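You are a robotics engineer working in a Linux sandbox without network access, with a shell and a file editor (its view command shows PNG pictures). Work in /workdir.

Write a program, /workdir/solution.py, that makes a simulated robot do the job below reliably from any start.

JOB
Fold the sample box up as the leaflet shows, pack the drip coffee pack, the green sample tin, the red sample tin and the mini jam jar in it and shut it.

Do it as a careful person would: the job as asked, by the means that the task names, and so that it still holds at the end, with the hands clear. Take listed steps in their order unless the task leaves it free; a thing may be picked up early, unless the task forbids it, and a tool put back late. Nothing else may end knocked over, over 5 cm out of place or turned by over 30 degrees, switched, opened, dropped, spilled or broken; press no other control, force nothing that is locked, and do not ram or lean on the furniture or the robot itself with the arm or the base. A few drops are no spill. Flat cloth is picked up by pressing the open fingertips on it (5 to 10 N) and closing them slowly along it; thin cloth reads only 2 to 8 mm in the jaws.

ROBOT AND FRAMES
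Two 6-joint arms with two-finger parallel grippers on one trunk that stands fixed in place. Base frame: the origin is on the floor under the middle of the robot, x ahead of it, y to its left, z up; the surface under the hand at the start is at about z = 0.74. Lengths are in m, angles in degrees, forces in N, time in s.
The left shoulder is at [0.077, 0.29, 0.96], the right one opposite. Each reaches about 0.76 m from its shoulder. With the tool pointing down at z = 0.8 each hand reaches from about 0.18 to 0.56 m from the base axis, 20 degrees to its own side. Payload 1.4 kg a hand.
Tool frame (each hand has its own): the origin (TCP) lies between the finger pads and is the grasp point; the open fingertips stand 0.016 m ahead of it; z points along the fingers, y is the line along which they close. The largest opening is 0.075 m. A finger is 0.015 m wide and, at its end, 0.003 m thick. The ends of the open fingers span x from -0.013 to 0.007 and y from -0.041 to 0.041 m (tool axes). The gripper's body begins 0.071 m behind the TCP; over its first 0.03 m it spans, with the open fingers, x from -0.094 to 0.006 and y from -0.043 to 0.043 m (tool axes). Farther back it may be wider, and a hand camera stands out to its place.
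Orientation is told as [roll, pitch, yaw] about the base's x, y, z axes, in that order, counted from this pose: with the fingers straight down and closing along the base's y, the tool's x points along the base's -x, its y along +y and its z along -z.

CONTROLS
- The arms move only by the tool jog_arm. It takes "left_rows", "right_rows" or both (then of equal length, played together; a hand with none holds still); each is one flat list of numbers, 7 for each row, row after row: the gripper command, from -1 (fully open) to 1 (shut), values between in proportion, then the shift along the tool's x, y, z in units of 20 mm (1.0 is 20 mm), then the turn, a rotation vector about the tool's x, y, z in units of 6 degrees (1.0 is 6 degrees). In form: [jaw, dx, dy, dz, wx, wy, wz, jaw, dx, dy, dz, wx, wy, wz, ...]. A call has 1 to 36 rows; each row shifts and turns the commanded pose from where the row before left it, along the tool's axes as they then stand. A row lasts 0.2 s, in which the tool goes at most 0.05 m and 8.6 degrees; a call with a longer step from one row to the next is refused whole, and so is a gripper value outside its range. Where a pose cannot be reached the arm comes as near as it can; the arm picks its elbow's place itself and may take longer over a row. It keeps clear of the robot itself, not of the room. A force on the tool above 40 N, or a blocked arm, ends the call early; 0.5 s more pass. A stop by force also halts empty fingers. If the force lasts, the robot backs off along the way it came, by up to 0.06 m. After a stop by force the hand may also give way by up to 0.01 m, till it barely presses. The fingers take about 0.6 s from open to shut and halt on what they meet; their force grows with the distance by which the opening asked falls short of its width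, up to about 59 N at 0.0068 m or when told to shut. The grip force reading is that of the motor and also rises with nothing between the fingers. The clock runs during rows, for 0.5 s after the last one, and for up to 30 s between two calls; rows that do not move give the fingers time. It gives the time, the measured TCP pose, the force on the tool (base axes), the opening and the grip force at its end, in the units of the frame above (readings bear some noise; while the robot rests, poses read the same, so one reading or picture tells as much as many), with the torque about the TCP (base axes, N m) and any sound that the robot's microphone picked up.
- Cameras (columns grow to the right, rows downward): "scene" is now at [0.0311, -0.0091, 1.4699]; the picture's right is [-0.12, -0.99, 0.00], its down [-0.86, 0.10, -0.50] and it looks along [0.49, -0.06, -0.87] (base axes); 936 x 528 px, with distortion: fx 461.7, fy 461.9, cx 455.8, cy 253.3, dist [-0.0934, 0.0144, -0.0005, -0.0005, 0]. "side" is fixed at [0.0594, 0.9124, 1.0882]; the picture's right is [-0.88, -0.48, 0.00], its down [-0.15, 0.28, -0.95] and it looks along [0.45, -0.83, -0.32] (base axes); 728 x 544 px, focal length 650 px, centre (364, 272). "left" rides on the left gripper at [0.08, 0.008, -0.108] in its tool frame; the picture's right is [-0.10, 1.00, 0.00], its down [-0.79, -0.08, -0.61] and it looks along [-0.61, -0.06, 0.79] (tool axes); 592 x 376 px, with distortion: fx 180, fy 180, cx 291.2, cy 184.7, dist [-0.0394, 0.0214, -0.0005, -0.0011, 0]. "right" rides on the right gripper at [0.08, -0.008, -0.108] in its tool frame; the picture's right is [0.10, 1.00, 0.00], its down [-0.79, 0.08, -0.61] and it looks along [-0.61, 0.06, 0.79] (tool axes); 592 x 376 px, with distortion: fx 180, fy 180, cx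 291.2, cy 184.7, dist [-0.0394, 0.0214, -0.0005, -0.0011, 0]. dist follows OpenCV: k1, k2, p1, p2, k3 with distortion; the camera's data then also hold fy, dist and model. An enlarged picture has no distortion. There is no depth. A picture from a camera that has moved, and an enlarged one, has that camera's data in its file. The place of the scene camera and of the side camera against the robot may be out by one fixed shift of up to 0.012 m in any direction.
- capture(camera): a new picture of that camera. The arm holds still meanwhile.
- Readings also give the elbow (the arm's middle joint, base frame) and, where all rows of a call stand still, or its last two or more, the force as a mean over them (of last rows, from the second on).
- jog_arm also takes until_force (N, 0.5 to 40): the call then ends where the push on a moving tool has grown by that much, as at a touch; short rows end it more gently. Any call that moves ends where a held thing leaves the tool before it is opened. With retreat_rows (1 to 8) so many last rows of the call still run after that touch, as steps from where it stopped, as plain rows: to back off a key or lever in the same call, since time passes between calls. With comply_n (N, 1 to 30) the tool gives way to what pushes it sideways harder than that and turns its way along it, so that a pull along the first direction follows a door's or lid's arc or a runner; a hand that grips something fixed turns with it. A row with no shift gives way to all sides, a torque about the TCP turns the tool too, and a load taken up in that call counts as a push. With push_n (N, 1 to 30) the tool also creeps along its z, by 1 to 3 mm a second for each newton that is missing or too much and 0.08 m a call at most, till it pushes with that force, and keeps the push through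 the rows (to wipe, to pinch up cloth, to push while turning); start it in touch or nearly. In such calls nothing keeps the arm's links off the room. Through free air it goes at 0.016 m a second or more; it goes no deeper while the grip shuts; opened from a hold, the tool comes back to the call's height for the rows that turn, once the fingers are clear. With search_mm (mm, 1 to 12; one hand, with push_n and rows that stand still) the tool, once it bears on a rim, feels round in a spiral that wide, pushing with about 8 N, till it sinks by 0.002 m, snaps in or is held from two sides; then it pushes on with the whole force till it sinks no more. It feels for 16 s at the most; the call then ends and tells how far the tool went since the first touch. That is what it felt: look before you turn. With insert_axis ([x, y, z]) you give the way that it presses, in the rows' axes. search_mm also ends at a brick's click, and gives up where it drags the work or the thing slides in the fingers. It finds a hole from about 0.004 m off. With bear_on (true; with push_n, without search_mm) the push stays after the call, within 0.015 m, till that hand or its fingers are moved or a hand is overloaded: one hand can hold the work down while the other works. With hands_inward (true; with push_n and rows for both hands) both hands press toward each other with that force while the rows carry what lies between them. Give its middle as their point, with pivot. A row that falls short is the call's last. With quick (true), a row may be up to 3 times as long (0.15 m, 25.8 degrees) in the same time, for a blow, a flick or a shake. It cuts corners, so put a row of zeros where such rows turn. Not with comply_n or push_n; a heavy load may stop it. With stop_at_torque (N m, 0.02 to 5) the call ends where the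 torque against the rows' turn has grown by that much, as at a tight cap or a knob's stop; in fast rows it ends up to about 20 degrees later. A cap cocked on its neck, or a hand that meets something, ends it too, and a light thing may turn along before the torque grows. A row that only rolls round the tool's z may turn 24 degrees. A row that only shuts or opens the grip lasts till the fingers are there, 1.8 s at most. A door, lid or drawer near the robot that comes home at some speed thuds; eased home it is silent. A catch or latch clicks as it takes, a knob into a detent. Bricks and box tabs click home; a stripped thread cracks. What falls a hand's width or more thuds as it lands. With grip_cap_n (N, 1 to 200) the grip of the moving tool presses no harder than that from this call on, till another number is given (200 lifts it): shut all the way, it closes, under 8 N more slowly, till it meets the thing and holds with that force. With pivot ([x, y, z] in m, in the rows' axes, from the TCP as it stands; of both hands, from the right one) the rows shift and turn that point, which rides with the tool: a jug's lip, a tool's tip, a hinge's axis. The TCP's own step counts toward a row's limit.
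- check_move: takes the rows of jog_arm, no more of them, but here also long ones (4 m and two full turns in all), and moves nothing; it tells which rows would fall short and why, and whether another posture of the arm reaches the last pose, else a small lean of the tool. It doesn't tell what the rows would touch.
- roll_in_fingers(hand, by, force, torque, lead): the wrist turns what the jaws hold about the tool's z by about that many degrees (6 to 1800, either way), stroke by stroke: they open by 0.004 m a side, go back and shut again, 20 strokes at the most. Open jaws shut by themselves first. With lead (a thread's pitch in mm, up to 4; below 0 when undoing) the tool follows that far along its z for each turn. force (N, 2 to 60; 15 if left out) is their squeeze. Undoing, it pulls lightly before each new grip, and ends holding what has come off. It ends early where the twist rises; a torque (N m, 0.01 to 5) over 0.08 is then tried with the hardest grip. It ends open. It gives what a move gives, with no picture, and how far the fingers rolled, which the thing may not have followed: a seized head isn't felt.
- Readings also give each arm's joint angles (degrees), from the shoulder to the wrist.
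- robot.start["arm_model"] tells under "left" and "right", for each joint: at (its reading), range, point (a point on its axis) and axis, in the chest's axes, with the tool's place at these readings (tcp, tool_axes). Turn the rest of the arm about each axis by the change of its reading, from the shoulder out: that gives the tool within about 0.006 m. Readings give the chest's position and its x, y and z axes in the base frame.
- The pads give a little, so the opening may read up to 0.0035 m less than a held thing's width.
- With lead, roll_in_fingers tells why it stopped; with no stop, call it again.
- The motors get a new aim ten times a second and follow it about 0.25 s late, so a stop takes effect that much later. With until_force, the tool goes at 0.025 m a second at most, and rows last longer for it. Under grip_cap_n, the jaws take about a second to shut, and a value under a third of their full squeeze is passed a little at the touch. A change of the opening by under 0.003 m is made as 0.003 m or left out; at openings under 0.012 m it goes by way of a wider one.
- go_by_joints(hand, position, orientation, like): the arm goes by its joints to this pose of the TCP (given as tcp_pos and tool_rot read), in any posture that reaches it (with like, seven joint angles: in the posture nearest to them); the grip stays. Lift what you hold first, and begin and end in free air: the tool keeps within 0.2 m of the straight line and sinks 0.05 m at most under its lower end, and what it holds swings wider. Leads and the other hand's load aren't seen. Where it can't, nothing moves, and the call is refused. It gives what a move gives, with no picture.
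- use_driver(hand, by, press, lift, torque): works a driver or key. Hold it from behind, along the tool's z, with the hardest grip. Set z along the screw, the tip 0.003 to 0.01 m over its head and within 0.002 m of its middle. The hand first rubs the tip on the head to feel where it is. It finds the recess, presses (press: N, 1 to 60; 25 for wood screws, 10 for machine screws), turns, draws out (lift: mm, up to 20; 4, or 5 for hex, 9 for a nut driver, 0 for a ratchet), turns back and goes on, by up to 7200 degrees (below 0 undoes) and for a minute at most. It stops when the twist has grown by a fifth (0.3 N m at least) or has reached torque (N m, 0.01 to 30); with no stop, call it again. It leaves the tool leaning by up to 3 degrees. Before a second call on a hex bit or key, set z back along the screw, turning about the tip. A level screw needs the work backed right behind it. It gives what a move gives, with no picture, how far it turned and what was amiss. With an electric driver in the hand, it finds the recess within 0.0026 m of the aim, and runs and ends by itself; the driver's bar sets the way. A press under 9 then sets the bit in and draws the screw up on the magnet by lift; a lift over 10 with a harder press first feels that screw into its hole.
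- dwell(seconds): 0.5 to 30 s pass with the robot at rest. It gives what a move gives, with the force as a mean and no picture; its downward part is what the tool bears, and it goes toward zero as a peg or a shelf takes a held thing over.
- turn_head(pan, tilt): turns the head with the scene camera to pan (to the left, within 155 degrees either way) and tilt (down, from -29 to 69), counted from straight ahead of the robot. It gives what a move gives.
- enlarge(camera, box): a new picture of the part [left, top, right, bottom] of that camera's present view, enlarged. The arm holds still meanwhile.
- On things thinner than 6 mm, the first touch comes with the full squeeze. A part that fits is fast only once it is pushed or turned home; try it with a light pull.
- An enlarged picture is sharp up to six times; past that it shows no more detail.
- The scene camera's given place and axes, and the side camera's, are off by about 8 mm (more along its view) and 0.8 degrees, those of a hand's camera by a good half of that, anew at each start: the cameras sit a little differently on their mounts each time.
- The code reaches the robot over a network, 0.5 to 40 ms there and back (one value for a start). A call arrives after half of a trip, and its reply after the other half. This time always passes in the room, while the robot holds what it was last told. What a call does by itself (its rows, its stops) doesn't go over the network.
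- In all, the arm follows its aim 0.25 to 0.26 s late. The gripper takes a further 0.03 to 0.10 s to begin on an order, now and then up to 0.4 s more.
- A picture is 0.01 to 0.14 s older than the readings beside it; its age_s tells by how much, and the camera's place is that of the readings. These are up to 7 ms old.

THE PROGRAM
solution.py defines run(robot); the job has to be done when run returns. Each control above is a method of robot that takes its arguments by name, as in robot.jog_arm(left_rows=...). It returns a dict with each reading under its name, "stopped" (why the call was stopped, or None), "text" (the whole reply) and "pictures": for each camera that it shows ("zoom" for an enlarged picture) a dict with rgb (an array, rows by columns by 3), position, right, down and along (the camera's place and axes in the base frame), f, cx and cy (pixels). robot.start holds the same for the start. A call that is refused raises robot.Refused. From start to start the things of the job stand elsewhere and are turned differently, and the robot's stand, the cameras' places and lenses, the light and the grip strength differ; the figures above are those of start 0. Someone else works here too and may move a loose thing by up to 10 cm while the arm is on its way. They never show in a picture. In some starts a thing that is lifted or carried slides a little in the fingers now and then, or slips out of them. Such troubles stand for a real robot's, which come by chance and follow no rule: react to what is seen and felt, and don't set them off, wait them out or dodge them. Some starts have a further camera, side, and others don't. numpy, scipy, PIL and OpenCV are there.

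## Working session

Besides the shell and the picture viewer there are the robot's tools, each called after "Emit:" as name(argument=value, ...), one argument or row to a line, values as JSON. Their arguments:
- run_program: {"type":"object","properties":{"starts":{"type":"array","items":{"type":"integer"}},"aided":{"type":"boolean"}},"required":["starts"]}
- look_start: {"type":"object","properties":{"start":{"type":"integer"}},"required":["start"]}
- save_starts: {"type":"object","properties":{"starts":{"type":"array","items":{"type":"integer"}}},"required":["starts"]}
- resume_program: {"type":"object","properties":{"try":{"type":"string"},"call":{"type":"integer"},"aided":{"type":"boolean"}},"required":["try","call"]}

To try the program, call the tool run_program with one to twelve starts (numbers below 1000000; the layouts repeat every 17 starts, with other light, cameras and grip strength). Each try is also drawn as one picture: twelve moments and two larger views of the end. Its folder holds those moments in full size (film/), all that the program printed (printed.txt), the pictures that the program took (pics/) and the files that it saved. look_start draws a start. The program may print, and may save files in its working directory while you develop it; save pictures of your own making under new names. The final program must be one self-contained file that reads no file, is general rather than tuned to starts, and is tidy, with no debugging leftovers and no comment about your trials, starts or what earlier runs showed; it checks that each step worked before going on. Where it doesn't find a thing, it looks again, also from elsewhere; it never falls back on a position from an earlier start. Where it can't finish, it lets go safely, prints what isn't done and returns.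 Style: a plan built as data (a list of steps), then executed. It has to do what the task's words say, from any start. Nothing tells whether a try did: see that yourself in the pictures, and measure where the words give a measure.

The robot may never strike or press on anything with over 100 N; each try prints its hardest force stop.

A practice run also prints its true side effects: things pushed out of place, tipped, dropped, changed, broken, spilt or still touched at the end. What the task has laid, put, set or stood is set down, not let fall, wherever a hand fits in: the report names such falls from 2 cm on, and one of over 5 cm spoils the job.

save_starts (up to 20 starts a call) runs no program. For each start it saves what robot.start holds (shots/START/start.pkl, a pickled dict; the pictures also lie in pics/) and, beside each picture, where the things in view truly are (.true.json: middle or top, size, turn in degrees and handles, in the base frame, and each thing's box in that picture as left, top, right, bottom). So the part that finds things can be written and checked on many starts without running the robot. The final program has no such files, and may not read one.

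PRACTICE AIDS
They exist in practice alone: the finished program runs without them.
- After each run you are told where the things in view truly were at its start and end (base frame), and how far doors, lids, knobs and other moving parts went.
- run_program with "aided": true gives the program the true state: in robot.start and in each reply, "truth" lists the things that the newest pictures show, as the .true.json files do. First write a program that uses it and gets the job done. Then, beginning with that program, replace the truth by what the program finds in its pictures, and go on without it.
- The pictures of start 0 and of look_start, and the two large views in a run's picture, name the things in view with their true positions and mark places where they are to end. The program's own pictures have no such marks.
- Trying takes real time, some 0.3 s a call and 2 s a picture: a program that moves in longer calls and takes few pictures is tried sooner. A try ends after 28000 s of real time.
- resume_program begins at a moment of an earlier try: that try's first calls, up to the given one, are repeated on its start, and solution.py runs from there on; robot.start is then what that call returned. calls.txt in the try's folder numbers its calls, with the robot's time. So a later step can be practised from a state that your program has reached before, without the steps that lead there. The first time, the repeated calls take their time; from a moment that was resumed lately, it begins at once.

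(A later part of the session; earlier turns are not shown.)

```bash
cd /workdir; wc -l src/*.py dev/tail.py; cat src/g_front.py
```

```text
   241 src/a_model.py
   249 src/b_sight.py
   124 src/b_things.py
   334 src/c_hand.py
   132 src/d_job.py
   264 src/e_move.py
   155 src/f_fold.py
   176 src/g_front.py
   194 src/h_lid.py
    46 src/z_plan.py
   129 dev/tail.py
  2044 total


# ---------------------------------------------------------------------- the front wall

REACH = 0.035
WALLED = {"front wall": 90, "wall top": 80, "inner wall": 100, "right wall": 89, "left wall": 89,
          "right front ear": 90, "left front ear": 90}


class FrontWall:
    """Aims for the right hand on the front wall, which stands at `wall` degrees while the
    inner wall points to `inner` degrees; `reach` is measured along the inner wall."""

    def __init__(self, box):
        self.plane = Plane(box, "front wall", -0.02)

    @staticmethod
    def spot(wall, inner, reach, gap=HALF):
        """A place on the inner wall's outer face."""
        return 0.0504 * ray(wall) + 0.0066 * ray(wall + 20) + reach * ray(inner) - gap * ray(inner + 90)

    def pinching(self, wall, inner, pull=0, width=0.003, squeeze=OPEN, **more):
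        """The inner wall lies between the fingers, which pull the front wall up."""
        plane = self.plane
        return Aim(plane.at(*self.spot(wall, inner, 0.023)), plane.axes(inner - 90, np.interp(inner, (45, 100), (-13, -23))), width, plane.outer,
                   plane.way(*pull * ray(wall + 90)), squeeze=squeeze, **more)

    def bending(self, inner, press):
        """The pinched inner wall is turned about its own crease, which is pressed to the table."""
        aim, plane = self.pinching(0, inner), self.plane
        lever = plane.at(*self.spot(0, inner, 0)) - aim.tip
        return aim.but(force=-press * Z, torque=np.cross(lever, -press * Z) + 0.2 * np.cross(plane.out, Z))

    def propping(self, wall, push, gap=0.003):
        """The open fingers stand about the hook; the outer one pushes the front wall."""
        plane = self.plane
        return Aim(plane.at(*0.037 * ray(wall) - gap * ray(wall + 90)), plane.axes(-46, -12), OPEN, plane.outer,
                   plane.way(*push * ray(wall + 90)))

    def rolling(self, inner, press):
        """The inner finger presses the hook down."""
        height = np.interp(inner, (170, 220), (0.039, 0.028))
        u, z = self.spot(90, inner, REACH, 0.002) - (0, height)
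        return self.astride(height, np.hypot(u, z), np.degrees(np.arctan2(z, -u)), press, max(3, 7 - 0.4 * press), rows=2)

    def astride(self, height, width, tilt=2, press=0, push=0, **more):
        """The outer finger props the upright front wall, the inner one presses the inner wall down."""
        plane = self.plane
        return Aim(plane.at(0.003, height), plane.axes(-tilt, np.interp(tilt, (0, 30), (-35, -12))), width, plane.outer, plane.way(-push, -press),
                   np.cross(plane.way(*width * ray(-tilt)), press * Z), **more)


def look_at_front_wall(job):
    """Measure the front wall and the hook that the inner wall makes with it."""
    job.watch(job.right, lambda box: FrontWall(box).pinching(0, 42, 0, 0.05, 0).but(tip=box.at(-0.02, -0.215, 0.075)),
              {"front wall": (0, 95), "inner wall": (-10, 100)})
    return job.box.angle["front wall"], job.box.angle["wall top"] + job.box.angle["inner wall"]


def pinch_inner_wall(job, wall, inner):
    """Take the inner wall between the fingers; where it lies low, the outer finger scoops it up."""
    hand, front, slope = job.right, FrontWall(job.box), np.clip(inner, 42, 95)
    u, z = front.spot(wall, inner, 0.047) - 0.026 * ray(slope) - 0.015 * (inner > 42) * ray(slope + 90)
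    around = front.pinching(wall, slope, 0, 0.04, 0).but(tip=front.plane.at(u, max(z, 0.006)))
    hand.insist(around.but(tip=around.tip + front.plane.way(*0.04 * ray(slope if inner > 42 else 3))))
    hand.settle(0.003)
    hand.insist(around, step=0.012)
    hand.trim = np.zeros(6)
    hand.insist(front.pinching(wall + 2, slope, 1, 0.02, 0, rows=3), front.pinching(wall + 2, slope, 1, rows=3), rest=5, grip=25)


def release_inner_wall(job, wall, inner):
    aim = FrontWall(job.box).pinching(wall, inner)
    free = aim.but(finger=0, width=0.035, squeeze=0, rows=3)
    job.right.insist(aim, free, free.but(tip=free.tip - 0.04 * free.axes[:, 2]), rest=0)


def hook_inner_wall(job):
    """Bend the inner wall to a hook, which will come down on the ears from above."""
    hand = job.right
    job.park(job.left)
    for _ in range(4):
        wall, hook = look_at_front_wall(job)
        if hook > 62:
            return
        pinch_inner_wall(job, wall, wall + hook)
        front = FrontWall(job.box)
        hand.insist(*filter(hand.can, [front.bending(inner, 10) for inner in (70, 85, 100, 108, 115, 121)]), step=0.02)
        job.link.wait(5)
        hand.insist(front.bending(95, 5), rest=0)
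        release_inner_wall(job, 0, 72)
        job.box.angle.update({"wall top": 16, "inner wall": 50})
    raise Trouble("the inner wall does not stay bent")


def crease_front_wall(job):
    """Pull the front wall up by the hook, till it stays high enough for a finger to get under it."""
    hand = job.right
    for _ in range(4):
        wall, hook = look_at_front_wall(job)
        if wall > 17:
            return wall
        pinch_inner_wall(job, wall, wall + hook)
        front = FrontWall(job.box)
        hand.follow([front.pinching(*row, 4) for row in ((20, 82), (38, 94), (54, 103))], tolerance=0.006, most=0.02, tries=2)
        job.link.wait(5)
        hand.insist(front.pinching(40, 98, 1.5), rest=0)
        release_inner_wall(job, 26, 90)
        job.box.angle["front wall"] = 25
    raise Trouble("the front wall does not come up")


def roll_inner_wall(job, wall):
    """Push the front wall up and roll the inner wall over the ears; tells whether it went down behind them."""
    hand, front = job.right, FrontWall(job.box)
    near = front.propping(wall, 0, 0.008)
    hand.insist(near.but(tip=near.tip + front.plane.way(0.045, 0.03)), near, step=0.02)
    hand.settle(0.003)
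    hand.trim = np.zeros(6)
    props = [(45, 3), (60, 4), (75, 5.5), (90, 6.5)]
    offset = hand.follow([front.propping(*row) for row in props if row[0] > min(wall, 70)], NONE, 0.003, 0.015, tries=2)
    offset = offset * (1, 1, 0)
    for inner, press in ((160, 2), (170, 6), (178, 11), (182, 16), (185, 20)):
        aim = front.rolling(inner, press)
        hand.insist(aim.but(tip=aim.tip + offset), rest=0, step=0.02, grip=30)
    for _ in range(30):
        job.link.wait(1.5)
        if _ % 3 == 0: log(round(front.plane.of(hand.tip(-front.plane.outer))[1]*1000), st('L','R','LFe','RFe','F','T','I').split(' t')[-1])
        if front.plane.of(hand.tip(-front.plane.outer))[1] < 0.042:
            return True
    return False


def latch_front_wall(job):
    """The right hand pinches the inner wall upright, the left one presses on the top; tells whether the tabs clicked."""
    hand, front, heard = job.right, FrontWall(job.box), job.link.clicks
    front.plane.origin = front.plane.at(front.plane.of(hand.tip(front.plane.outer))[0] - 0.003, 0)
    job.left.let_go(0.09)
    hand.follow([front.astride(0.018, 0.024, 15, 8, 2, rows=2), front.astride(0.018, 0.018, 0, 6, rows=2)], NONE, 0.005, 0.008, tries=2)
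    hand.insist(front.astride(0.018, 0.01, 0, 8, squeeze=OPEN, rows=4), rest=5, grip=10)
    job.box.angle.update({**WALLED, "wall top": 60, "inner wall": 120})
    mark('pinched')

    def ridge(box):
        return Aim(box.at(0.074, -0.0735, 0.054), box.axes @ turn(X, -10) @ turn(Y, 4) @ tool(0, 0, 90), 0.0)

    for press in (22, 28, 33):
        if job.link.clicks >= heard + 2:
            break
        job.watch(job.left, lambda box: ridge(box).raised(0.035))
        aim = ridge(job.box)
        job.left.insist(aim.raised(0.01))
        job.left.settle()
        job.left.insist(aim.but(force=-5 * Z, rows=2), job.left.bearable(aim.but(force=-press * Z)), step=0.01, rest=6)
        log('force', job.link.state['left_wrist_force'])
        job.left.let_go(0.035)
    return job.link.clicks >= heard + 2


def close_front_wall(job):
    hand = job.right
    for _ in range(5):
        hold_base(job)
        caught = roll_inner_wall(job, crease_front_wall(job))
        job.left.let_go()
        job.park(job.left)
        latched = caught and latch_front_wall(job)
        free = hand.here(width=0.035 if latched else OPEN, rows=4)
        hand.insist(hand.here(), free, free.raised(0.08))
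        job.park(hand)
        job.box.angle.update({"front wall": 50, "wall top": 36, "inner wall": 15})
        if latched:
            job.box.angle.update({"front wall": 90, "wall top": 80, "inner wall": 100, "right wall": 89, "left wall": 89,
                                  "right front ear": 90, "left front ear": 90})
            return
    raise Trouble("the front wall's tabs do not click home")
```

```bash
cd /workdir; cat /tmp/g_front_old.py; cat src/z_plan.py; cat dev/tail.py
```

```text
# ---------------------------------------------------------------------- the front wall

class FrontWall:
    """Aims for the right hand on the front wall, which stands at `wall` degrees while the
    inner wall points to `inner` degrees; `reach` is measured along the inner wall."""

    def __init__(self, box):
        self.plane = Plane(box, "front wall", -0.02)

    @staticmethod
    def spot(wall, inner, reach, gap):
        """A place on the inner wall's outer face."""
        return 0.0504 * ray(wall) + 0.0066 * ray(0.3 * wall + 0.7 * inner) + reach * ray(inner) - gap * ray(inner + 90)

    def pinching(self, wall, inner, pull=0, width=0.003, squeeze=OPEN, **more):
        """The inner wall lies between the fingers, which pull the front wall up."""
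        plane = self.plane
        return Aim(plane.at(*self.spot(wall, inner, 0.025, HALF)), plane.axes(inner - 90, -15), width, plane.outer,
                   plane.way(*pull * ray((wall + inner) / 2 + 90)), squeeze=squeeze, **more)

    def propping(self, wall, tilt, push, width=0.0, gap=0.004):
        """The outer finger pushes the front wall."""
        plane = self.plane
        return Aim(plane.at(*0.038 * ray(wall) - gap * ray(wall + 90)), plane.axes(-tilt, -10), width, plane.outer,
                   plane.way(*push * ray(wall + 90)))

    def rolling(self, wall, inner, push):
        """The inner finger pushes the inner wall down, while the front wall is kept at its angle:
        by the outer finger's support, or else by the inner finger's drag."""
        plane, normal = self.plane, ray(wall + 90)
        u, z = tip = self.spot(wall, inner, np.interp(inner, (140, 175), (0.041, 0.031)), 0.002)
        across = 0.03 * ray(wall) - 0.003 * normal - tip
        tilt = np.clip(-np.degrees(np.arctan2(across[1], across[0])), 15, 60)
        width = (tip @ normal + 0.003) / -(ray(-tilt) @ normal)
        force = push * ray(inner + 90)
        lack = 0.2 - (u * force[1] - z * force[0])
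        support = plane.way(*max(lack, 0) / 0.03 * normal)
        return Aim(plane.at(u, z), plane.axes(-tilt, -12), width, -plane.outer,
                   plane.way(*force) + np.clip(-lack / z, 0, 3) * plane.out + support, np.cross(plane.way(*width * ray(-tilt)), support))

    def astride(self, height, width, tilt=2, press=0, **more):
        """The fingers stand on both sides of the double wall."""
        plane = self.plane
        return Aim(plane.at(0.003, height), plane.axes(-tilt, -15), width, plane.outer, -press * Z, **more)


def crease_front_wall(job):
    """Pull the front wall up by the inner wall, till it stays high enough for a finger to get at it."""
    hand = job.right
    for _ in range(5):
        job.watch(hand, lambda box: FrontWall(box).pinching(0, 42, 0, 0.05, 0).but(tip=box.at(-0.02, -0.215, 0.06)),
                  {"front wall": (0, 95), "wall top": (4, 70)})
        wall, front = job.box.angle["front wall"], FrontWall(job.box)
        if wall > 24:
            return wall
        inner = wall + job.box.angle["wall top"] + job.box.angle["inner wall"]
        u, z = front.spot(wall, inner, 0.047, HALF) - 0.024 * ray(max(42, inner))
        under = front.pinching(0, 42, 0, 0.05, 0).but(tip=front.plane.at(u, max(z, 0.003)))
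        hand.insist(under.but(tip=under.tip + front.plane.way(0.04, 0.002)))
        hand.settle(0.003)
        hand.insist(under, step=0.012)
        hand.trim = np.zeros(6)
        hand.insist(front.pinching(wall + 3, 42, 1, 0.02, 0, rows=3), front.pinching(wall + 3, 42, 1, rows=3), rest=5, grip=15)
        hand.follow([front.pinching(*row, 3) for row in ((25, 58), (45, 69), (66, 84))], tolerance=0.006, tries=2)
        job.link.wait(3)
        free = front.pinching(36, 63, 0, 0.025, 0, rows=3)
        hand.insist(front.pinching(50, 72, 1.5), front.pinching(36, 63), free, free.but(tip=free.tip - 0.045 * free.axes[:, 2]), rest=0)
    raise Trouble("the front wall does not come up")


def raise_front_wall(job, wall):
    """Push the front wall up against the ears while the inner wall is still open."""
    hand, front = job.right, FrontWall(job.box)
    near = front.propping(wall, np.interp(wall, (30, 75), (52, 68)), 0, gap=0.014)
    hand.insist(near.but(tip=near.tip - 0.07 * near.axes[:, 2], rows=6), near)
    hand.settle(0.003)
    hand.trim = np.zeros(6)
    props = [(50, 58, 2), (65, 64, 4), (78, 70, 5), (80, 73, 5, 0.055)]
    return hand.follow([front.propping(*row) for row in props if row[0] > min(wall, 70)], NONE, 0.003, 0.02, tries=2, grip=200)


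def roll_inner_wall(job, offset):
    """Roll the inner wall over the ears; tells whether it went down behind them.

    It has to press the side walls upright by their ears.  Where these jam, the front wall is rocked."""
    hand, front = job.right, FrontWall(job.box)
    plane, inner = front.plane, 120
    rolls = [(80, push) for push in (1, 2, 3, 4, 5, 7, 9, 11)] + [(80, 4), (70, 4), (72, 6), (78, 9), (82, 11), (86, 13)] * 5
    for wall, push in rolls:
        aim = front.rolling(wall, inner + 12, push)
        hand.insist(aim.but(tip=aim.tip + offset, rows=2), rest=0, step=0.02)
        u, z = plane.of(hand.tip(-plane.outer))
        if z < 0.038:
            hand.follow([front.astride(0.018, 0.034, 15, 4)], NONE, 0.005, 0.008, tries=2)
            return True
        inner = min(range(120, 215), key=lambda angle: abs(plane.of(front.rolling(wall, angle, 0).tip)[1] - z))
        lag = plane.of(front.rolling(wall, inner, 0).tip)[0] - u
        offset = np.clip(offset + 0.6 * lag * plane.out, -0.02, 0.02)
    return False


def latch_front_wall(job):
    """Pinch the inner wall upright and stroke it down till its tabs click; tells whether they did."""
    hand, front, heard = job.right, FrontWall(job.box), job.link.clicks
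    front.plane.origin = front.plane.at(front.plane.of(hand.tip(front.plane.outer))[0] - 0.003, 0)
    for tilt, grip in ((-2, 20), (-4, 25), (3, 25), (-8, 30), (0, 35), (-2, 20)):
        hand.follow([front.astride(0.012, 0.03, tilt, 6, rows=2)], NONE, 0.005, 0.008, tries=2)
        hand.insist(front.astride(0.012, 0.01, tilt, squeeze=OPEN, rows=4), rest=5, grip=grip)
        if hand.width < 0.0075:
            break
        if hand.width < 0.0135 and job.link.clicks < heard + 2:
            hand.insist(front.astride(0.012, 0.02, tilt, rows=2), front.astride(0.027, 0.02, tilt, rows=2))
            hand.insist(front.astride(0.027, 0.01, tilt, squeeze=OPEN, rows=4), rest=8, grip=5)
            hand.insist(front.astride(0.02, 0.01, tilt, 18, squeeze=OPEN, rows=4), rest=2)
        if job.link.clicks >= heard + 2:
            return True
    return False


def close_front_wall(job):
    hand = job.right
    for _ in range(5):
        hold_base(job)
        caught = roll_inner_wall(job, raise_front_wall(job, crease_front_wall(job)))
        job.left.let_go()
        job.park(job.left)
        latched = caught and latch_front_wall(job)
        free = hand.here(width=0.035 if latched else OPEN, rows=4)
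        hand.insist(hand.here(), free, free.raised(0.08))
        job.park(hand)
        job.box.angle.update({"front wall": 50, "wall top": 36, "inner wall": 15})
        if latched:
            job.box.angle.update({"front wall": 90, "wall top": 80, "inner wall": 100, "right wall": 89, "left wall": 89,
                                  "right front ear": 90, "left front ear": 90})
            return
    raise Trouble("the front wall's tabs do not click home")


# --------------------------------------------------------------------------- the plan

PLAN = [
    ("find the flat box", find_blank),
    ("calibrate the left arm", partial(calibrate, side="left")),
    ("calibrate the right arm", partial(calibrate, side="right")),
    ("find the samples", find_samples),
    ("clear the work place", clear_work_place),
    ("lay the blank out", partial(move_box, pose=first_pose)),
    ("fold the right wall up", partial(fold, name="right wall", goal=72, top=138)),
    ("set the box straight", partial(move_box, pose=folding_pose)),
    ("fold the left wall up", partial(fold, name="left wall", goal=72, top=138, lean=-15)),
    ("fold the back ears in", fold_back_ears),
    ("fold the front ears in", fold_front_ears),
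    ("crease the wall top", partial(fold, name="wall top", goal=42, top=112, along=-0.01, lean=-11, last_roll=31)),
    ("hook the inner wall", hook_inner_wall),
    ("close the front wall", close_front_wall),
    ("set the box for packing", partial(move_box, pose=packing_pose)),
    ("check the back ears", check_back_ears),
    ("fold the flap up", partial(fold, name="flap", goal=48, top=112, lean=-10)),
    ("fold the right wing up", partial(fold, name="right wing", goal=82, top=150)),
    ("fold the left wing up", partial(fold, name="left wing", goal=82, top=150, lean=-15)),
    ("pack the coffee pack", partial(pack, name="coffee pack")),
    ("pack the green tin", partial(pack, name="green tin")),
    ("pack the red tin", partial(pack, name="red tin")),
    ("pack the jam jar", partial(pack, name="jam jar")),
    ("shut the lid", shut_lid),
]


def run(robot):
    job = Job(robot)
    for number, (name, step) in enumerate(PLAN):
        for _ in range(3):
            try:
                step(job)
                break
            except (Trouble, robot.Refused) as trouble:
                print(f"Trouble with '{name}': {trouble}")
                job.clear_hands()
        else:
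            print("Not done:", "; ".join(name for name, _ in PLAN[number:]))
            return
    print("The box is folded, packed and shut.")


# ============ dev harness ============
import pickle, glob, time, traceback, os, copy
np.set_printoptions(precision=1, suppress=True, linewidth=220)
_log = open('log.txt', 'w'); _views = []; _truth = {}; _J = [None]; _t0 = time.time()
SH = {'left side': 'left wall', 'right side': 'right wall', 'lid flap': 'flap', 'left lid wing': 'left wing', 'right lid wing': 'right wing'}
AB = {'left wall': 'L', 'right wall': 'R', 'left front ear': 'LFe', 'right front ear': 'RFe', 'left back ear': 'LBe', 'right back ear': 'RBe', 'front wall': 'F', 'wall top': 'T', 'inner wall': 'I', 'back wall': 'B', 'lid': 'Lid', 'flap': 'Fl', 'left wing': 'LW', 'right wing': 'RW'}
def log(*a): print(f"{_J[0].link.state['time_s']:.0f}" if _J[0] else '', *a, file=_log, flush=True)
def _note(r):
    for t in r.get('truth', []):
        n = t['name'].replace('sample box ', ''); n = SH.get(n, n)
        if n == 'sample tin':
            old = [k for k in _truth if k.startswith('tin')]
            n = min(old, key=lambda k: np.linalg.norm(np.subtract(_truth[k]['centre'], t['centre']))) if old else 'tin0'
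            if old and len(old) < 2 and np.linalg.norm(np.subtract(_truth[n]['centre'], t['centre'])) > 0.04: n = 'tin1'
        _truth[n] = t
def true_box():
    if 'sample box' not in _truth: return None
    t = _truth['sample box']; b = Box(t['centre'], t['yaw'])
    for k in NAMES[1:]: b.angle[k] = _truth.get(k, {}).get('now', 0.)
    return b
def st(*names):
    b = true_box()
    if b is None: return ''
    return f"[{b.centre[0]:.3f} {b.centre[1]:.3f} y{b.yaw:.0f} t{_truth['sample box']['tilt']} " + ' '.join(f'{v}={b.angle[k]:.0f}' for k, v in AB.items() if v in names or k in names or (not names and abs(b.angle[k]) > 1.5)) + ']'
TRACE = {}; _calls = [0]; _last = ['']
def _call(self, control, _f=Link.call, **kw):
    try: r = _f(self, control, **kw)
    except self.robot.Refused as e: log('   !! refused', control, str(e)[:140]); raise
    _note(r); _calls[0] += 1
    odd = [str(v) for k, v in r.items() if ('reach' in k or k == 'stopped') and v] + [l for l in r['text'].split('\n') if l.startswith('heard')]
    msg = ' '.join(odd).split(' (the readings')[0].split('; ')[0].replace('the force on the tool passed its limit at', 'force')[:100]
    if odd and not ('would meet' in msg and _last[0] == 'meet'): log('   !!', msg, [f.name for f in traceback.extract_stack() if f.name not in ('move', 'insist', '_call', 'follow')][-1])
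    for key, (names, ax) in TRACE.items():
        if key in str(_step[0]) and control == 'jog_arm':
            J = _J[0]; h = J.left if 'left_rows' in kw else J.right; fn = [f.name for f in traceback.extract_stack() if f.name not in ('move', 'insist', '_call', 'follow', 'settle')][-1]
            if fn in ('travel', 'rise', 'hold_down', 'let_go'): continue
            tip = lambda f: (J.box.of(h.tip(f))[ax] * 1000).round().astype(int)
            log('    ', h.name[0], fn[:6], tip(1), tip(-1) if h.width > 0.002 else '', f'w{h.width * 1000:.0f} g{r[h.name + "_grasp_force"]:.0f}', ((true_box().centre - J.box.centre)[:2] * 1000).round().astype(int) if _truth else '', st(*names.split()).split(' t')[-1][:-1])
    _last[0] = 'meet' if 'would meet' in msg else ''
    return r
Link.call = _call
def _picture(self, camera):
    r = self.robot.capture(camera=camera); _note(r); p = r['pictures'][camera]; _calls[0] += 1; J = _J[0]
    rec = dict(camera=camera, pic={**p, 'rgb': cv2.imencode('.jpg', np.asarray(p['rgb'], np.uint8), [1, 97, cv2.IMWRITE_JPEG_SAMPLING_FACTOR, cv2.IMWRITE_JPEG_SAMPLING_FACTOR_444])[1]}, truth=dict(_truth), fresh=[t['name'] for t in r.get('truth', [])], job=_snap(J, 'room'), step=_step[0])
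    with open('views.pkl', 'ab') as f: pickle.dump(rec, f)
    return p
Link.picture = _picture
def _plain(o):
    if isinstance(o, (list, tuple)): return type(o)(_plain(v) for v in o)
    if isinstance(o, dict): return {k: _plain(v) for k, v in o.items()}
    if type(o).__name__ in ('Hand', 'Arm', 'Box', 'Aim', 'Sample', 'Room'): return {'__class__': type(o).__name__, **{k: _plain(v) for k, v in vars(o).items() if k not in ('link', 'tint')}}
    return copy.deepcopy(o)
def _live(o, link):
    if isinstance(o, (list, tuple)): return type(o)(_live(v, link) for v in o)
    if isinstance(o, dict) and '__class__' in o:
        x = object.__new__(globals()[o['__class__']]); vars(x).update({k: _live(v, link) for k, v in o.items() if k != '__class__'})
        if o['__class__'] == 'Hand': x.link = link
        if o['__class__'] == 'Sample': y = [s for s in samples() if s.name == x.name][0]; vars(y).update({k: v for k, v in vars(x).items() if k not in ('slot', 'grip', 'size', 'neck')}); return y
        return x
    if isinstance(o, dict): return {k: _live(v, link) for k, v in o.items()}
    return o
def _snap(J, *skip):
    d = _plain({k: v for k, v in vars(J).items() if k not in ('link', 'hands') + skip})
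    return d, {k: v for k, v in J.link.state.items() if k not in ('pictures', 'truth')}
def _restore(snap, robot):
    J = object.__new__(Job); J.link = Link(robot); J.link.state = {**snap[1], **robot.start}
    vars(J).update(_live(snap[0], J.link)); J.hands = [J.left, J.right]; return J
_step = [0]
def dev_run(robot, stop=99, extra=None, tries=1):
    first = 0
    if robot.start['time_s'] > 0:
        best = None
        for f in sorted(glob.glob('/workdir/runs/*/steps.pkl'))[::-1][:40]:
            if os.path.getsize(f) < 10: continue
            for s in pickle.load(open(f, 'rb')):
                d = abs(s['job'][1]['time_s'] - robot.start['time_s'])
                if d < 2.5 and all(np.allclose(s['job'][1][h + '_tcp_pos'], robot.start[h + '_tcp_pos'], atol=4e-3) for h in HANDS) and (best is None or d < best[0] - 1e-6): best = d, f, s
        s = best[2]; J = _J[0] = _restore(s['job'], robot); _truth.update(s['truth']); _calls[0] = s['call']
        first = [p[0] for p in PLAN].index(s['name']) if s['name'] in [p[0] for p in PLAN] else s['step']; log('resumed', best[1], s['name'], round(best[0], 2))
    else: J = _J[0] = Job(robot)
    _note(robot.start); steps = []
    for i in range(first, len(PLAN) + 1):
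        name = PLAN[i][0] if i < len(PLAN) else 'end'; _step[0] = name
        steps.append(dict(step=i, name=name, job=_snap(J), truth=dict(_truth), call=_calls[0])); pickle.dump(steps, open('steps.pkl', 'wb'))
        log(f'== {i} {name} (call {_calls[0]}, real {time.time() - _t0:.0f})', st())
        if i == len(PLAN) or i >= stop: break
        for k in range(tries):
            try: PLAN[i][1](J); break
            except Exception as e:
                log('FAILED', repr(e), [(f.name, f.lineno) for f in traceback.extract_tb(e.__traceback__)][1:], st())
                if k == tries - 1 or not isinstance(e, (Trouble, robot.Refused)): return
                J.clear_hands()
    if extra: extra(J)
def _cal(self, views, _f=Hand.calibrate):
    e = _f(self, views)
    if len(views) > 6 or e.max() > 0.004: log('cal', self.name, len(views), self.arm.offsets, self.arm.shift * 1000, self.mount[:3] * 1000, np.degrees(self.mount[3:]), e * 1000)
    return e
Hand.calibrate = _cal
def _fit(view, box, unsure, _f=fit_box):
    with open('views.pkl', 'ab') as f: pickle.dump(dict(fit=len(view), box=_plain(box), unsure=unsure, truth=dict(_truth), step=_step[0]), f)
    t = time.process_time(); b = _f(view, box, unsure); T = true_box()
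    if b is None: log('  fit FAILED', st()); return b
    s = f'  fit {(b.centre - box.centre)[:2] * 1000} {b.yaw - box.yaw:.0f}'
    if T: s += f' err {(b.centre - T.centre)[:2] * 1000} {b.yaw - T.yaw:.1f} ' + ' '.join(f'{AB[k]}={b.angle[k]:.0f}/{T.angle[k]:.0f}' for k in NAMES[1:] if k in unsure or abs(b.angle[k] - T.angle[k]) > 6)
    else: s += ' ' + ' '.join(f'{AB[k]}={b.angle[k]:.0f}' for k in unsure)
    log(s, f'({time.process_time() - t:.1f}s)'); return b
fit_box = _fit
def true_sample(s):
    c = [t for k, t in _truth.items() if s.name.split()[-1] in k and 'centre' in t]
    return min(c, key=lambda t: np.linalg.norm(t['centre'][:2] - s.place[:2])) if c else None
def _fs(view, s, reach, twirl=9, _f=fit_sample):
    p = s.place; c = _f(view, s, reach, twirl); t = true_sample(s)
    if c < 0.9 or (t and np.linalg.norm(s.place[:2] - t['centre'][:2]) > 0.02) or (t and t['tilt']) or not t: log(f'  {s.name} {c:.2f} {s.place[:2] * 1000} moved {(s.place - p)[:2] * 1000}', f"err {(s.place[:2] - t['centre'][:2]) * 1000} z{t['centre'][2]} t{t['tilt']}" if t else '')
    return c
fit_sample = _fs
def _holds(hand, s, _f=holds):
    ok = _f(hand, s)
    if not ok: log('  not held', hand.width)
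    return ok
holds = _holds
def mark(name):
    steps = pickle.load(open('steps.pkl', 'rb')); J = _J[0]
    steps.append(dict(step=steps[-1]['step'], name=name, job=_snap(J), truth=dict(_truth), call=_calls[0])); pickle.dump(steps, open('steps.pkl', 'wb'))
    log(f'-- {name} (call {_calls[0]})')
def marked(f):
    def g(*a, **k): mark(f.__name__); return f(*a, **k)
    return g
```

```bash
cd /workdir; cat src/c_hand.py
```

```text
# --------------------------------------------------------------------------- the arms

JOINTS = [0, 1, 3, 4, 5, 6]                             # the third reading is a dummy
STIFFNESS = np.array([80, 80, 80, 10, 10, 10.0])        # of the joint servos, N m / rad
FLEX = np.array([0.03, 0.03, 0.03, 0.55, 0.55, 0.55])   # unseen by the encoders, degrees / N m
MASSES = np.array([1.47, 0.98, 0.47, 0.4, 0.75])        # links and gripper, kg
SPARE = np.array([2, 2, 18, 2, 2, 2])                   # of each joint's range, degrees
DECK = (0.185, 0.865)                                   # the hands stay ahead of or above the robot's deck
BULK = np.array([(0.08, 0, -0.108)] + [(x, y, -0.071) for x in (0.006, -0.094) for y in (-0.043, 0.043)])


@dataclass
class Aim:
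    """Where a fingertip is to be and what it is to exert there.

    `finger` is -1 or 1 for the finger on that side of the tool's y, 0 for between them.
    `squeeze` asks the jaws for that much less than `width`."""
    tip: np.ndarray
    axes: np.ndarray
    width: float = OPEN
    finger: int = 0
    force: np.ndarray = field(default_factory=NONE.copy)
    torque: np.ndarray = field(default_factory=NONE.copy)
    squeeze: float = 0.0
    rows: int = 1

    @property
    def tcp(self):
        return self.tip - self.axes @ [0, self.finger * self.width / 2, TIP]

    @property
    def jaw(self):
        return float(np.clip(1 - 2 * (self.width - self.squeeze) / OPEN, -1, 1))

    def but(self, **changes):
        return replace(self, **changes)

    def raised(self, height):
        """The same pose higher up, and exerting nothing."""
        return Aim(self.tip + height * Z, self.axes, self.width, self.finger, squeeze=self.squeeze)


class Arm:
    """Kinematics of one arm, with the errors that calibration finds."""

    def __init__(self, start, name):
        model = start["arm_model"][name]
        self.home, self.range = np.array(model["at"])[JOINTS], np.array(model["range"])[JOINTS]
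        self.points = np.array(model["point"])[JOINTS] + start["chest position"]
        self.spindles = unit(np.array(model["axis"])[JOINTS])
        self.tcp = np.array(model["tcp"]) + start["chest position"]
        self.tool = Rotation.from_matrix(np.array(model["tool_axes"]).T).as_matrix()
        self.offsets, self.shift = np.zeros(6), np.zeros(3)

    def forward(self, joints):
        """TCP, tool axes, and a point on and the direction of each joint's axis."""
        axes, shift, points, spindles = np.eye(3), np.zeros(3), [], []
        for point, spindle, angle in zip(self.points, self.spindles, joints - self.home):
            points.append(axes @ point + shift)
            spindles.append(axes @ spindle)
            rotation = turn(spindle, angle)
            axes, shift = axes @ rotation, shift + axes @ (point - rotation @ point)
        return axes @ self.tcp + shift, axes @ self.tool, np.array(points), np.array(spindles)

    def inverse(self, tcp, axes, joints):
        """Joint angles near the given ones for a pose, and by how far they miss it."""
        for _ in range(60):
            place, now, points, spindles = self.forward(joints)
            error = np.r_[tcp - place, 0.2 * now @ between(now, axes)]
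            if np.linalg.norm(error) < 5e-5:
                break
            jacobian = np.r_[np.cross(spindles, place - points).T, 0.2 * spindles.T]
            step = np.degrees(np.linalg.solve(jacobian.T @ jacobian + 2e-5 * np.eye(6), jacobian.T @ error))
            joints = np.clip(joints + step * min(1, 25 / np.abs(step).max()), *self.range.T)
        return joints, np.linalg.norm(error)

    def loads(self, joints, aim=None):
        """Torques on the joints from the arm's weight, and those that an aim's push needs."""
        tcp, axes, points, spindles = self.forward(joints)
        centres = np.array([(points[1] + points[2]) / 2, (points[2] + points[3]) / 2, points[4], points[5],
                            tcp + axes @ [-0.03, 0, -0.09]])
        beyond = np.arange(5) >= np.arange(6)[:, None] - 1
        weight = -9.81 * (np.cross(spindles[:, None], centres - points[:, None])[..., 2] * beyond) @ MASSES
        if aim is None:
            return weight, np.zeros(6)
        contact = tcp + axes @ [0, aim.finger * aim.width / 2, TIP]
        return weight, np.cross(spindles, contact - points) @ aim.force + spindles @ aim.torque

    def command(self, aim, joints):
        """Joint command for an aim, the true joint angles there, and the miss."""
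        joints, miss = self.inverse(aim.tcp - self.shift, aim.axes, joints)
        weight, push = self.loads(joints, aim)
        return joints - self.offsets - FLEX * (weight - push) + np.degrees(push / STIFFNESS), joints, miss

    def true_pose(self, joints, aim=None):
        weight, push = self.loads(joints, aim)
        tcp, axes, _, _ = self.forward(joints + self.offsets + FLEX * (weight - push))
        return tcp + self.shift, axes


class Hand:
    """Moves one arm by aims and takes its camera's pictures."""

    def __init__(self, link, name):
        self.link, self.name = link, name
        self.arm = Arm(link.state, name)
        self.mount = np.zeros(6)
        self.table = None
        self.aim = None
        self.trim = np.zeros(6)
        self.target = self.reading
        self.adrift = True

    @property
    def reading(self):
        return np.array(self.link.state[self.name + "_tcp_pos"]), tool(*self.link.state[self.name + "_tool_rot"])

    @property
    def joints(self):
        return np.array(self.link.state[self.name + "_joint angles"])[JOINTS]

    @property
    def width(self):
        return min(self.link.state[self.name + "_opening"], OPEN)

    @property
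    def axes(self):
        return self.arm.true_pose(self.joints, self.aim)[1]

    def tip(self, finger=0):
        tcp, axes = self.arm.true_pose(self.joints, self.aim)
        return tcp + axes @ [0, finger * self.width / 2, TIP]

    def here(self, **changes):
        """An aim at the present pose."""
        return Aim(self.tip(), self.axes, self.width).but(**changes)

    def solve(self, aim, joints=None):
        """Joint command and true joint angles for an aim, or None where it is out of reach."""
        for seed in (self.joints if joints is None else joints, np.array([0, 60, 60, 40, 90, 0.0])):
            command, found, miss = self.arm.command(aim, seed)
            if miss < 0.003:
                return command, found
        return None

    def can(self, *aims):
        """Whether the arm has room for these aims, within its joints' range and clear of its deck."""
        for aim in aims:
            x, _, z = (aim.tcp + BULK @ aim.axes.T).T
            solved = None if ((x < DECK[0]) & (z < DECK[1])).any() else self.solve(aim)
            if solved is None or (np.abs(solved[0] - self.arm.range.mean(1)) > np.ptp(self.arm.range, axis=1) / 2 - SPARE).any():
                return False
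        return True

    def drawn_in(self, aim):
        """An aim in free air, moved toward the shoulder if it lies too far out."""
        inward = unit((self.arm.points[0] - aim.tip) * [1, 1, 0])
        nearer = (aim.but(tip=aim.tip + pull * inward) for pull in np.arange(0, 0.1, 0.012))
        return next(filter(self.can, nearer), aim)

    def bearable(self, aim, limit=0.09):
        """The aim with no more force than a command within `limit` of it gives."""
        solved = self.solve(aim)
        lead = np.linalg.norm(self.arm.forward(solved[0])[0] - self.arm.forward(solved[1] - self.arm.offsets)[0]) if solved else 0
        share = limit / max(lead, limit)
        return aim.but(force=share * aim.force, torque=share * aim.torque)

    def move(self, *aims, step=0.03, swing=7, rest=1, grip=None):
        """Go through the aims in straight lines; tells whether the arm ran to the end."""
        rows, joints, (tcp, axes) = [], self.joints, self.target
        for aim in aims:
            solved = self.solve(aim, joints)
            if solved is None:
                raise Trouble(f"the {self.name} hand cannot reach {aim.tip.round(3).tolist()}")
            joints = solved[1]
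            goal, goal_axes, _, _ = self.arm.forward(solved[0] + self.trim)
            spin = between(axes, goal_axes)
            count = max(aim.rows, int(np.ceil(max(np.linalg.norm(goal - tcp) / step,
                                                  np.degrees(np.linalg.norm(spin)) / swing))))
            for _ in range(count):
                rows.append([aim.jaw, *(axes.T @ (goal - tcp) / count / 0.02), *(np.degrees(spin) / count / 6)])
                axes = axes @ twist(spin / count)
            tcp = goal
        rows += [[aims[-1].jaw] + [0] * 6] * rest
        self.aim, self.target = aims[-1], (tcp, axes)
        options = {} if grip is None else {"grip_cap_n": grip}
        for first in range(0, len(rows), 36):
            flat = [float(value) for row in rows[first:first + 36] for value in row]
            reply = self.link.call("jog_arm", **{self.name + "_rows": flat}, **options)
            if reply["stopped"] or any("out of reach" in key for key in reply):
                self.aim, self.target, self.adrift = self.aim.raised(0), self.reading, True
                self.trim = np.zeros(6)
                return False
        return True

    def insist(self, *aims, **options):
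        """Move, and after a stop go on to the last aim."""
        return self.move(*aims, **options) or self.move(aims[-1], **options)

    def swing_to(self, aim):
        """Go by the joints through free air; the grip stays."""
        solved = self.solve(aim)
        if solved is None:
            raise Trouble(f"the {self.name} hand cannot reach {aim.tip.round(3).tolist()}")
        tcp, axes, _, _ = self.arm.forward(solved[0])
        self.trim = np.zeros(6)
        try:
            reply = self.link.call("go_by_joints", hand=self.name, position=tcp.tolist(),
                                   orientation=angles_of(axes).tolist(), like=np.insert(solved[0], 2, 0).tolist())
        except self.link.robot.Refused:
            self.insist(aim)
            return
        self.aim, self.adrift = aim, bool(reply["stopped"])
        self.target = self.reading if self.adrift else (tcp, axes)

    def rise(self, height):
        """Go straight up, if the fingertips are lower than this above the table."""
        self.trim = np.zeros(6)
        lack = TABLE + height - min(self.tip(-1)[2], self.tip(1)[2])
        for share in (1, 0.8, 0.6):
            aim = self.here(tip=self.tip() + share * lack * Z)
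            if lack > 0.006 and self.solve(aim):
                self.insist(aim, rest=0)
                return

    def let_go(self, height=0.07):
        """Stop pressing and go straight up."""
        self.insist(self.aim.raised(0), self.aim.raised(0.03), self.drawn_in(self.aim.raised(height)), rest=0)

    def travel(self, aim, height=0.085):
        """Go to an aim in free air, over the box."""
        if np.linalg.norm((aim.tip - self.tip(aim.finger))[:2]) > 0.03 or \
                np.linalg.norm(between(self.axes, aim.axes)) > 0.5:
            self.rise(height)
            self.swing_to(self.drawn_in(aim.raised(max(0, TABLE + height - aim.tip[2]))))
        elif self.adrift:
            self.swing_to(self.here())
        self.trim = np.zeros(6)
        self.insist(aim)

    def follow(self, aims, offset=NONE, tolerance=0.004, most=0.03, tries=3, grip=None):
        """Go through aims under load, carrying along an offset that makes up for the arm's lag."""
        for aim in aims:
            for _ in range(tries):
                self.insist(aim.but(tip=aim.tip + offset), rest=0, step=0.02, grip=grip)
                error = aim.tip - self.tip(aim.finger)
                offset = np.clip(offset + 0.85 * error, -most, most)
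                if np.linalg.norm(error) < tolerance:
                    break
        return offset

    def settle(self, tolerance=0.002):
        """Trim the joint command until the arm stands at its aim in spite of friction."""
        for _ in range(3):
            if np.linalg.norm(self.arm.true_pose(self.joints, self.aim)[0] - self.aim.tcp) < tolerance:
                break
            self.trim = self.trim + 0.7 * (self.solve(self.aim)[0] - self.joints)
            self.move(self.aim.but(rows=1))

    def camera_pose(self, joints, mounted, aim=None):
        """True place and axes of the camera, from its nominal pose in the tool frame."""
        tcp, axes = self.arm.true_pose(joints, aim)
        return tcp + axes @ (mounted[0] + self.mount[:3]), axes @ twist(self.mount[3:]) @ mounted[1]

    def parts(self, tcp, axes):
        """Corner points of the two fingers and of the body's front at a pose."""
        finger = np.array([(7, 0, 16), (-13, 0, 16), (7, 3, 16), (7, 16, -25), (7, 21, -52), (7, 0, -60),
                           (-60, 0, -35), (-80, 0, -70)]) / 1000 + self.width / 2 * Y
        body = np.array([(7, 42, -56), (10, 40, -82), (10, 30, -125)]) / 1000
        return [tcp + part @ axes.T for part in (finger, finger * [1, -1, 1], np.r_[body, body * [1, -1, 1]])]

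    def solids(self):
        """Corner points of solids that cover the whole arm."""
        tcp, axes = self.arm.true_pose(self.joints, self.aim)
        _, _, joints, spindles = self.arm.forward(self.joints + self.arm.offsets)
        _, shoulder, elbow, pitch, yaw, _ = joints + self.arm.shift
        crook = elbow + 0.3 * turn(spindles[2], -60) @ (pitch - elbow)
        wrist, camera = tcp + np.array([(0, 0, -0.11), BULK[0]]) @ axes.T
        limbs = [(shoulder, elbow, 0.05), (elbow, crook, 0.05), (crook, pitch, 0.04), (pitch, yaw, 0.055),
                 (yaw, wrist, 0.045), (wrist, camera, 0.022)]
        ball = unit(np.stack(np.meshgrid(*[(-1, 0, 1)] * 3), -1).reshape(-1, 3))
        rail = np.stack(np.meshgrid((-0.045, 0.02), (-0.066, 0.066), (-0.06, -0.1)), -1).reshape(-1, 3)
        return self.parts(tcp, axes) + [tcp + rail @ axes.T] + [np.r_[a + r * ball, b + r * ball] for a, b, r in limbs]

    def look(self, hidden=()):
        """A picture of the hand's camera, with the gripper and the `hidden` solids left out."""
        view = View(self.link.picture(self.name), self.table)
        tcp, axes = self.reading
        for part in self.parts(tcp, axes):
            view.hide(part)
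        view.joints, view.mounted = self.joints, (axes.T @ (view.eye - tcp), axes.T @ view.axes)
        view.eye, view.axes = self.camera_pose(view.joints, view.mounted, self.aim)
        for part in hidden:
            view.hide(part)
        self.table = view.classify().table
        return view

    def calibrate(self, views):
        """Find the joint offsets, the base's shift and the camera's mount from fitted views."""
        spread = np.r_[[3.0] * 6, 0.015, 0.015, 0.005, [0.005] * 3, [0.01] * 3]

        def misfit(values):
            self.arm.offsets, self.arm.shift, self.mount = np.split(values * spread, [6, 9])
            errors = []
            for view in views:
                eye, axes = self.camera_pose(view.joints, view.mounted)
                tip = view.mounted[1].T @ (TIP * Z - view.mounted[0])
                errors += [(view.eye + view.axes @ tip - eye - axes @ tip) / 0.001, between(axes, view.axes) / 0.005]
            return np.r_[np.ravel(errors), values]

        start = np.r_[self.arm.offsets, self.arm.shift, self.mount] / spread
        errors = misfit(least_squares(misfit, start, loss="soft_l1").x)[:-len(spread)]
        return 0.001 * np.linalg.norm(errors.reshape(-1, 2, 3)[:, 0], axis=1)


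class Link:
    """The robot's newest readings, and the clicks that it has heard."""

    def __init__(self, robot):
        self.robot, self.state, self.clicks = robot, dict(robot.start), 0

    def call(self, control, **arguments):
        reply = getattr(self.robot, control)(**arguments)
        self.state.update(reply)
        self.clicks += sum(line.count("click") for line in reply["text"].split("\n") if line.startswith("heard"))
        return reply

    def picture(self, camera):
        return self.robot.capture(camera=camera)["pictures"][camera]

    def wait(self, seconds):
        self.call("dwell", seconds=seconds)
```

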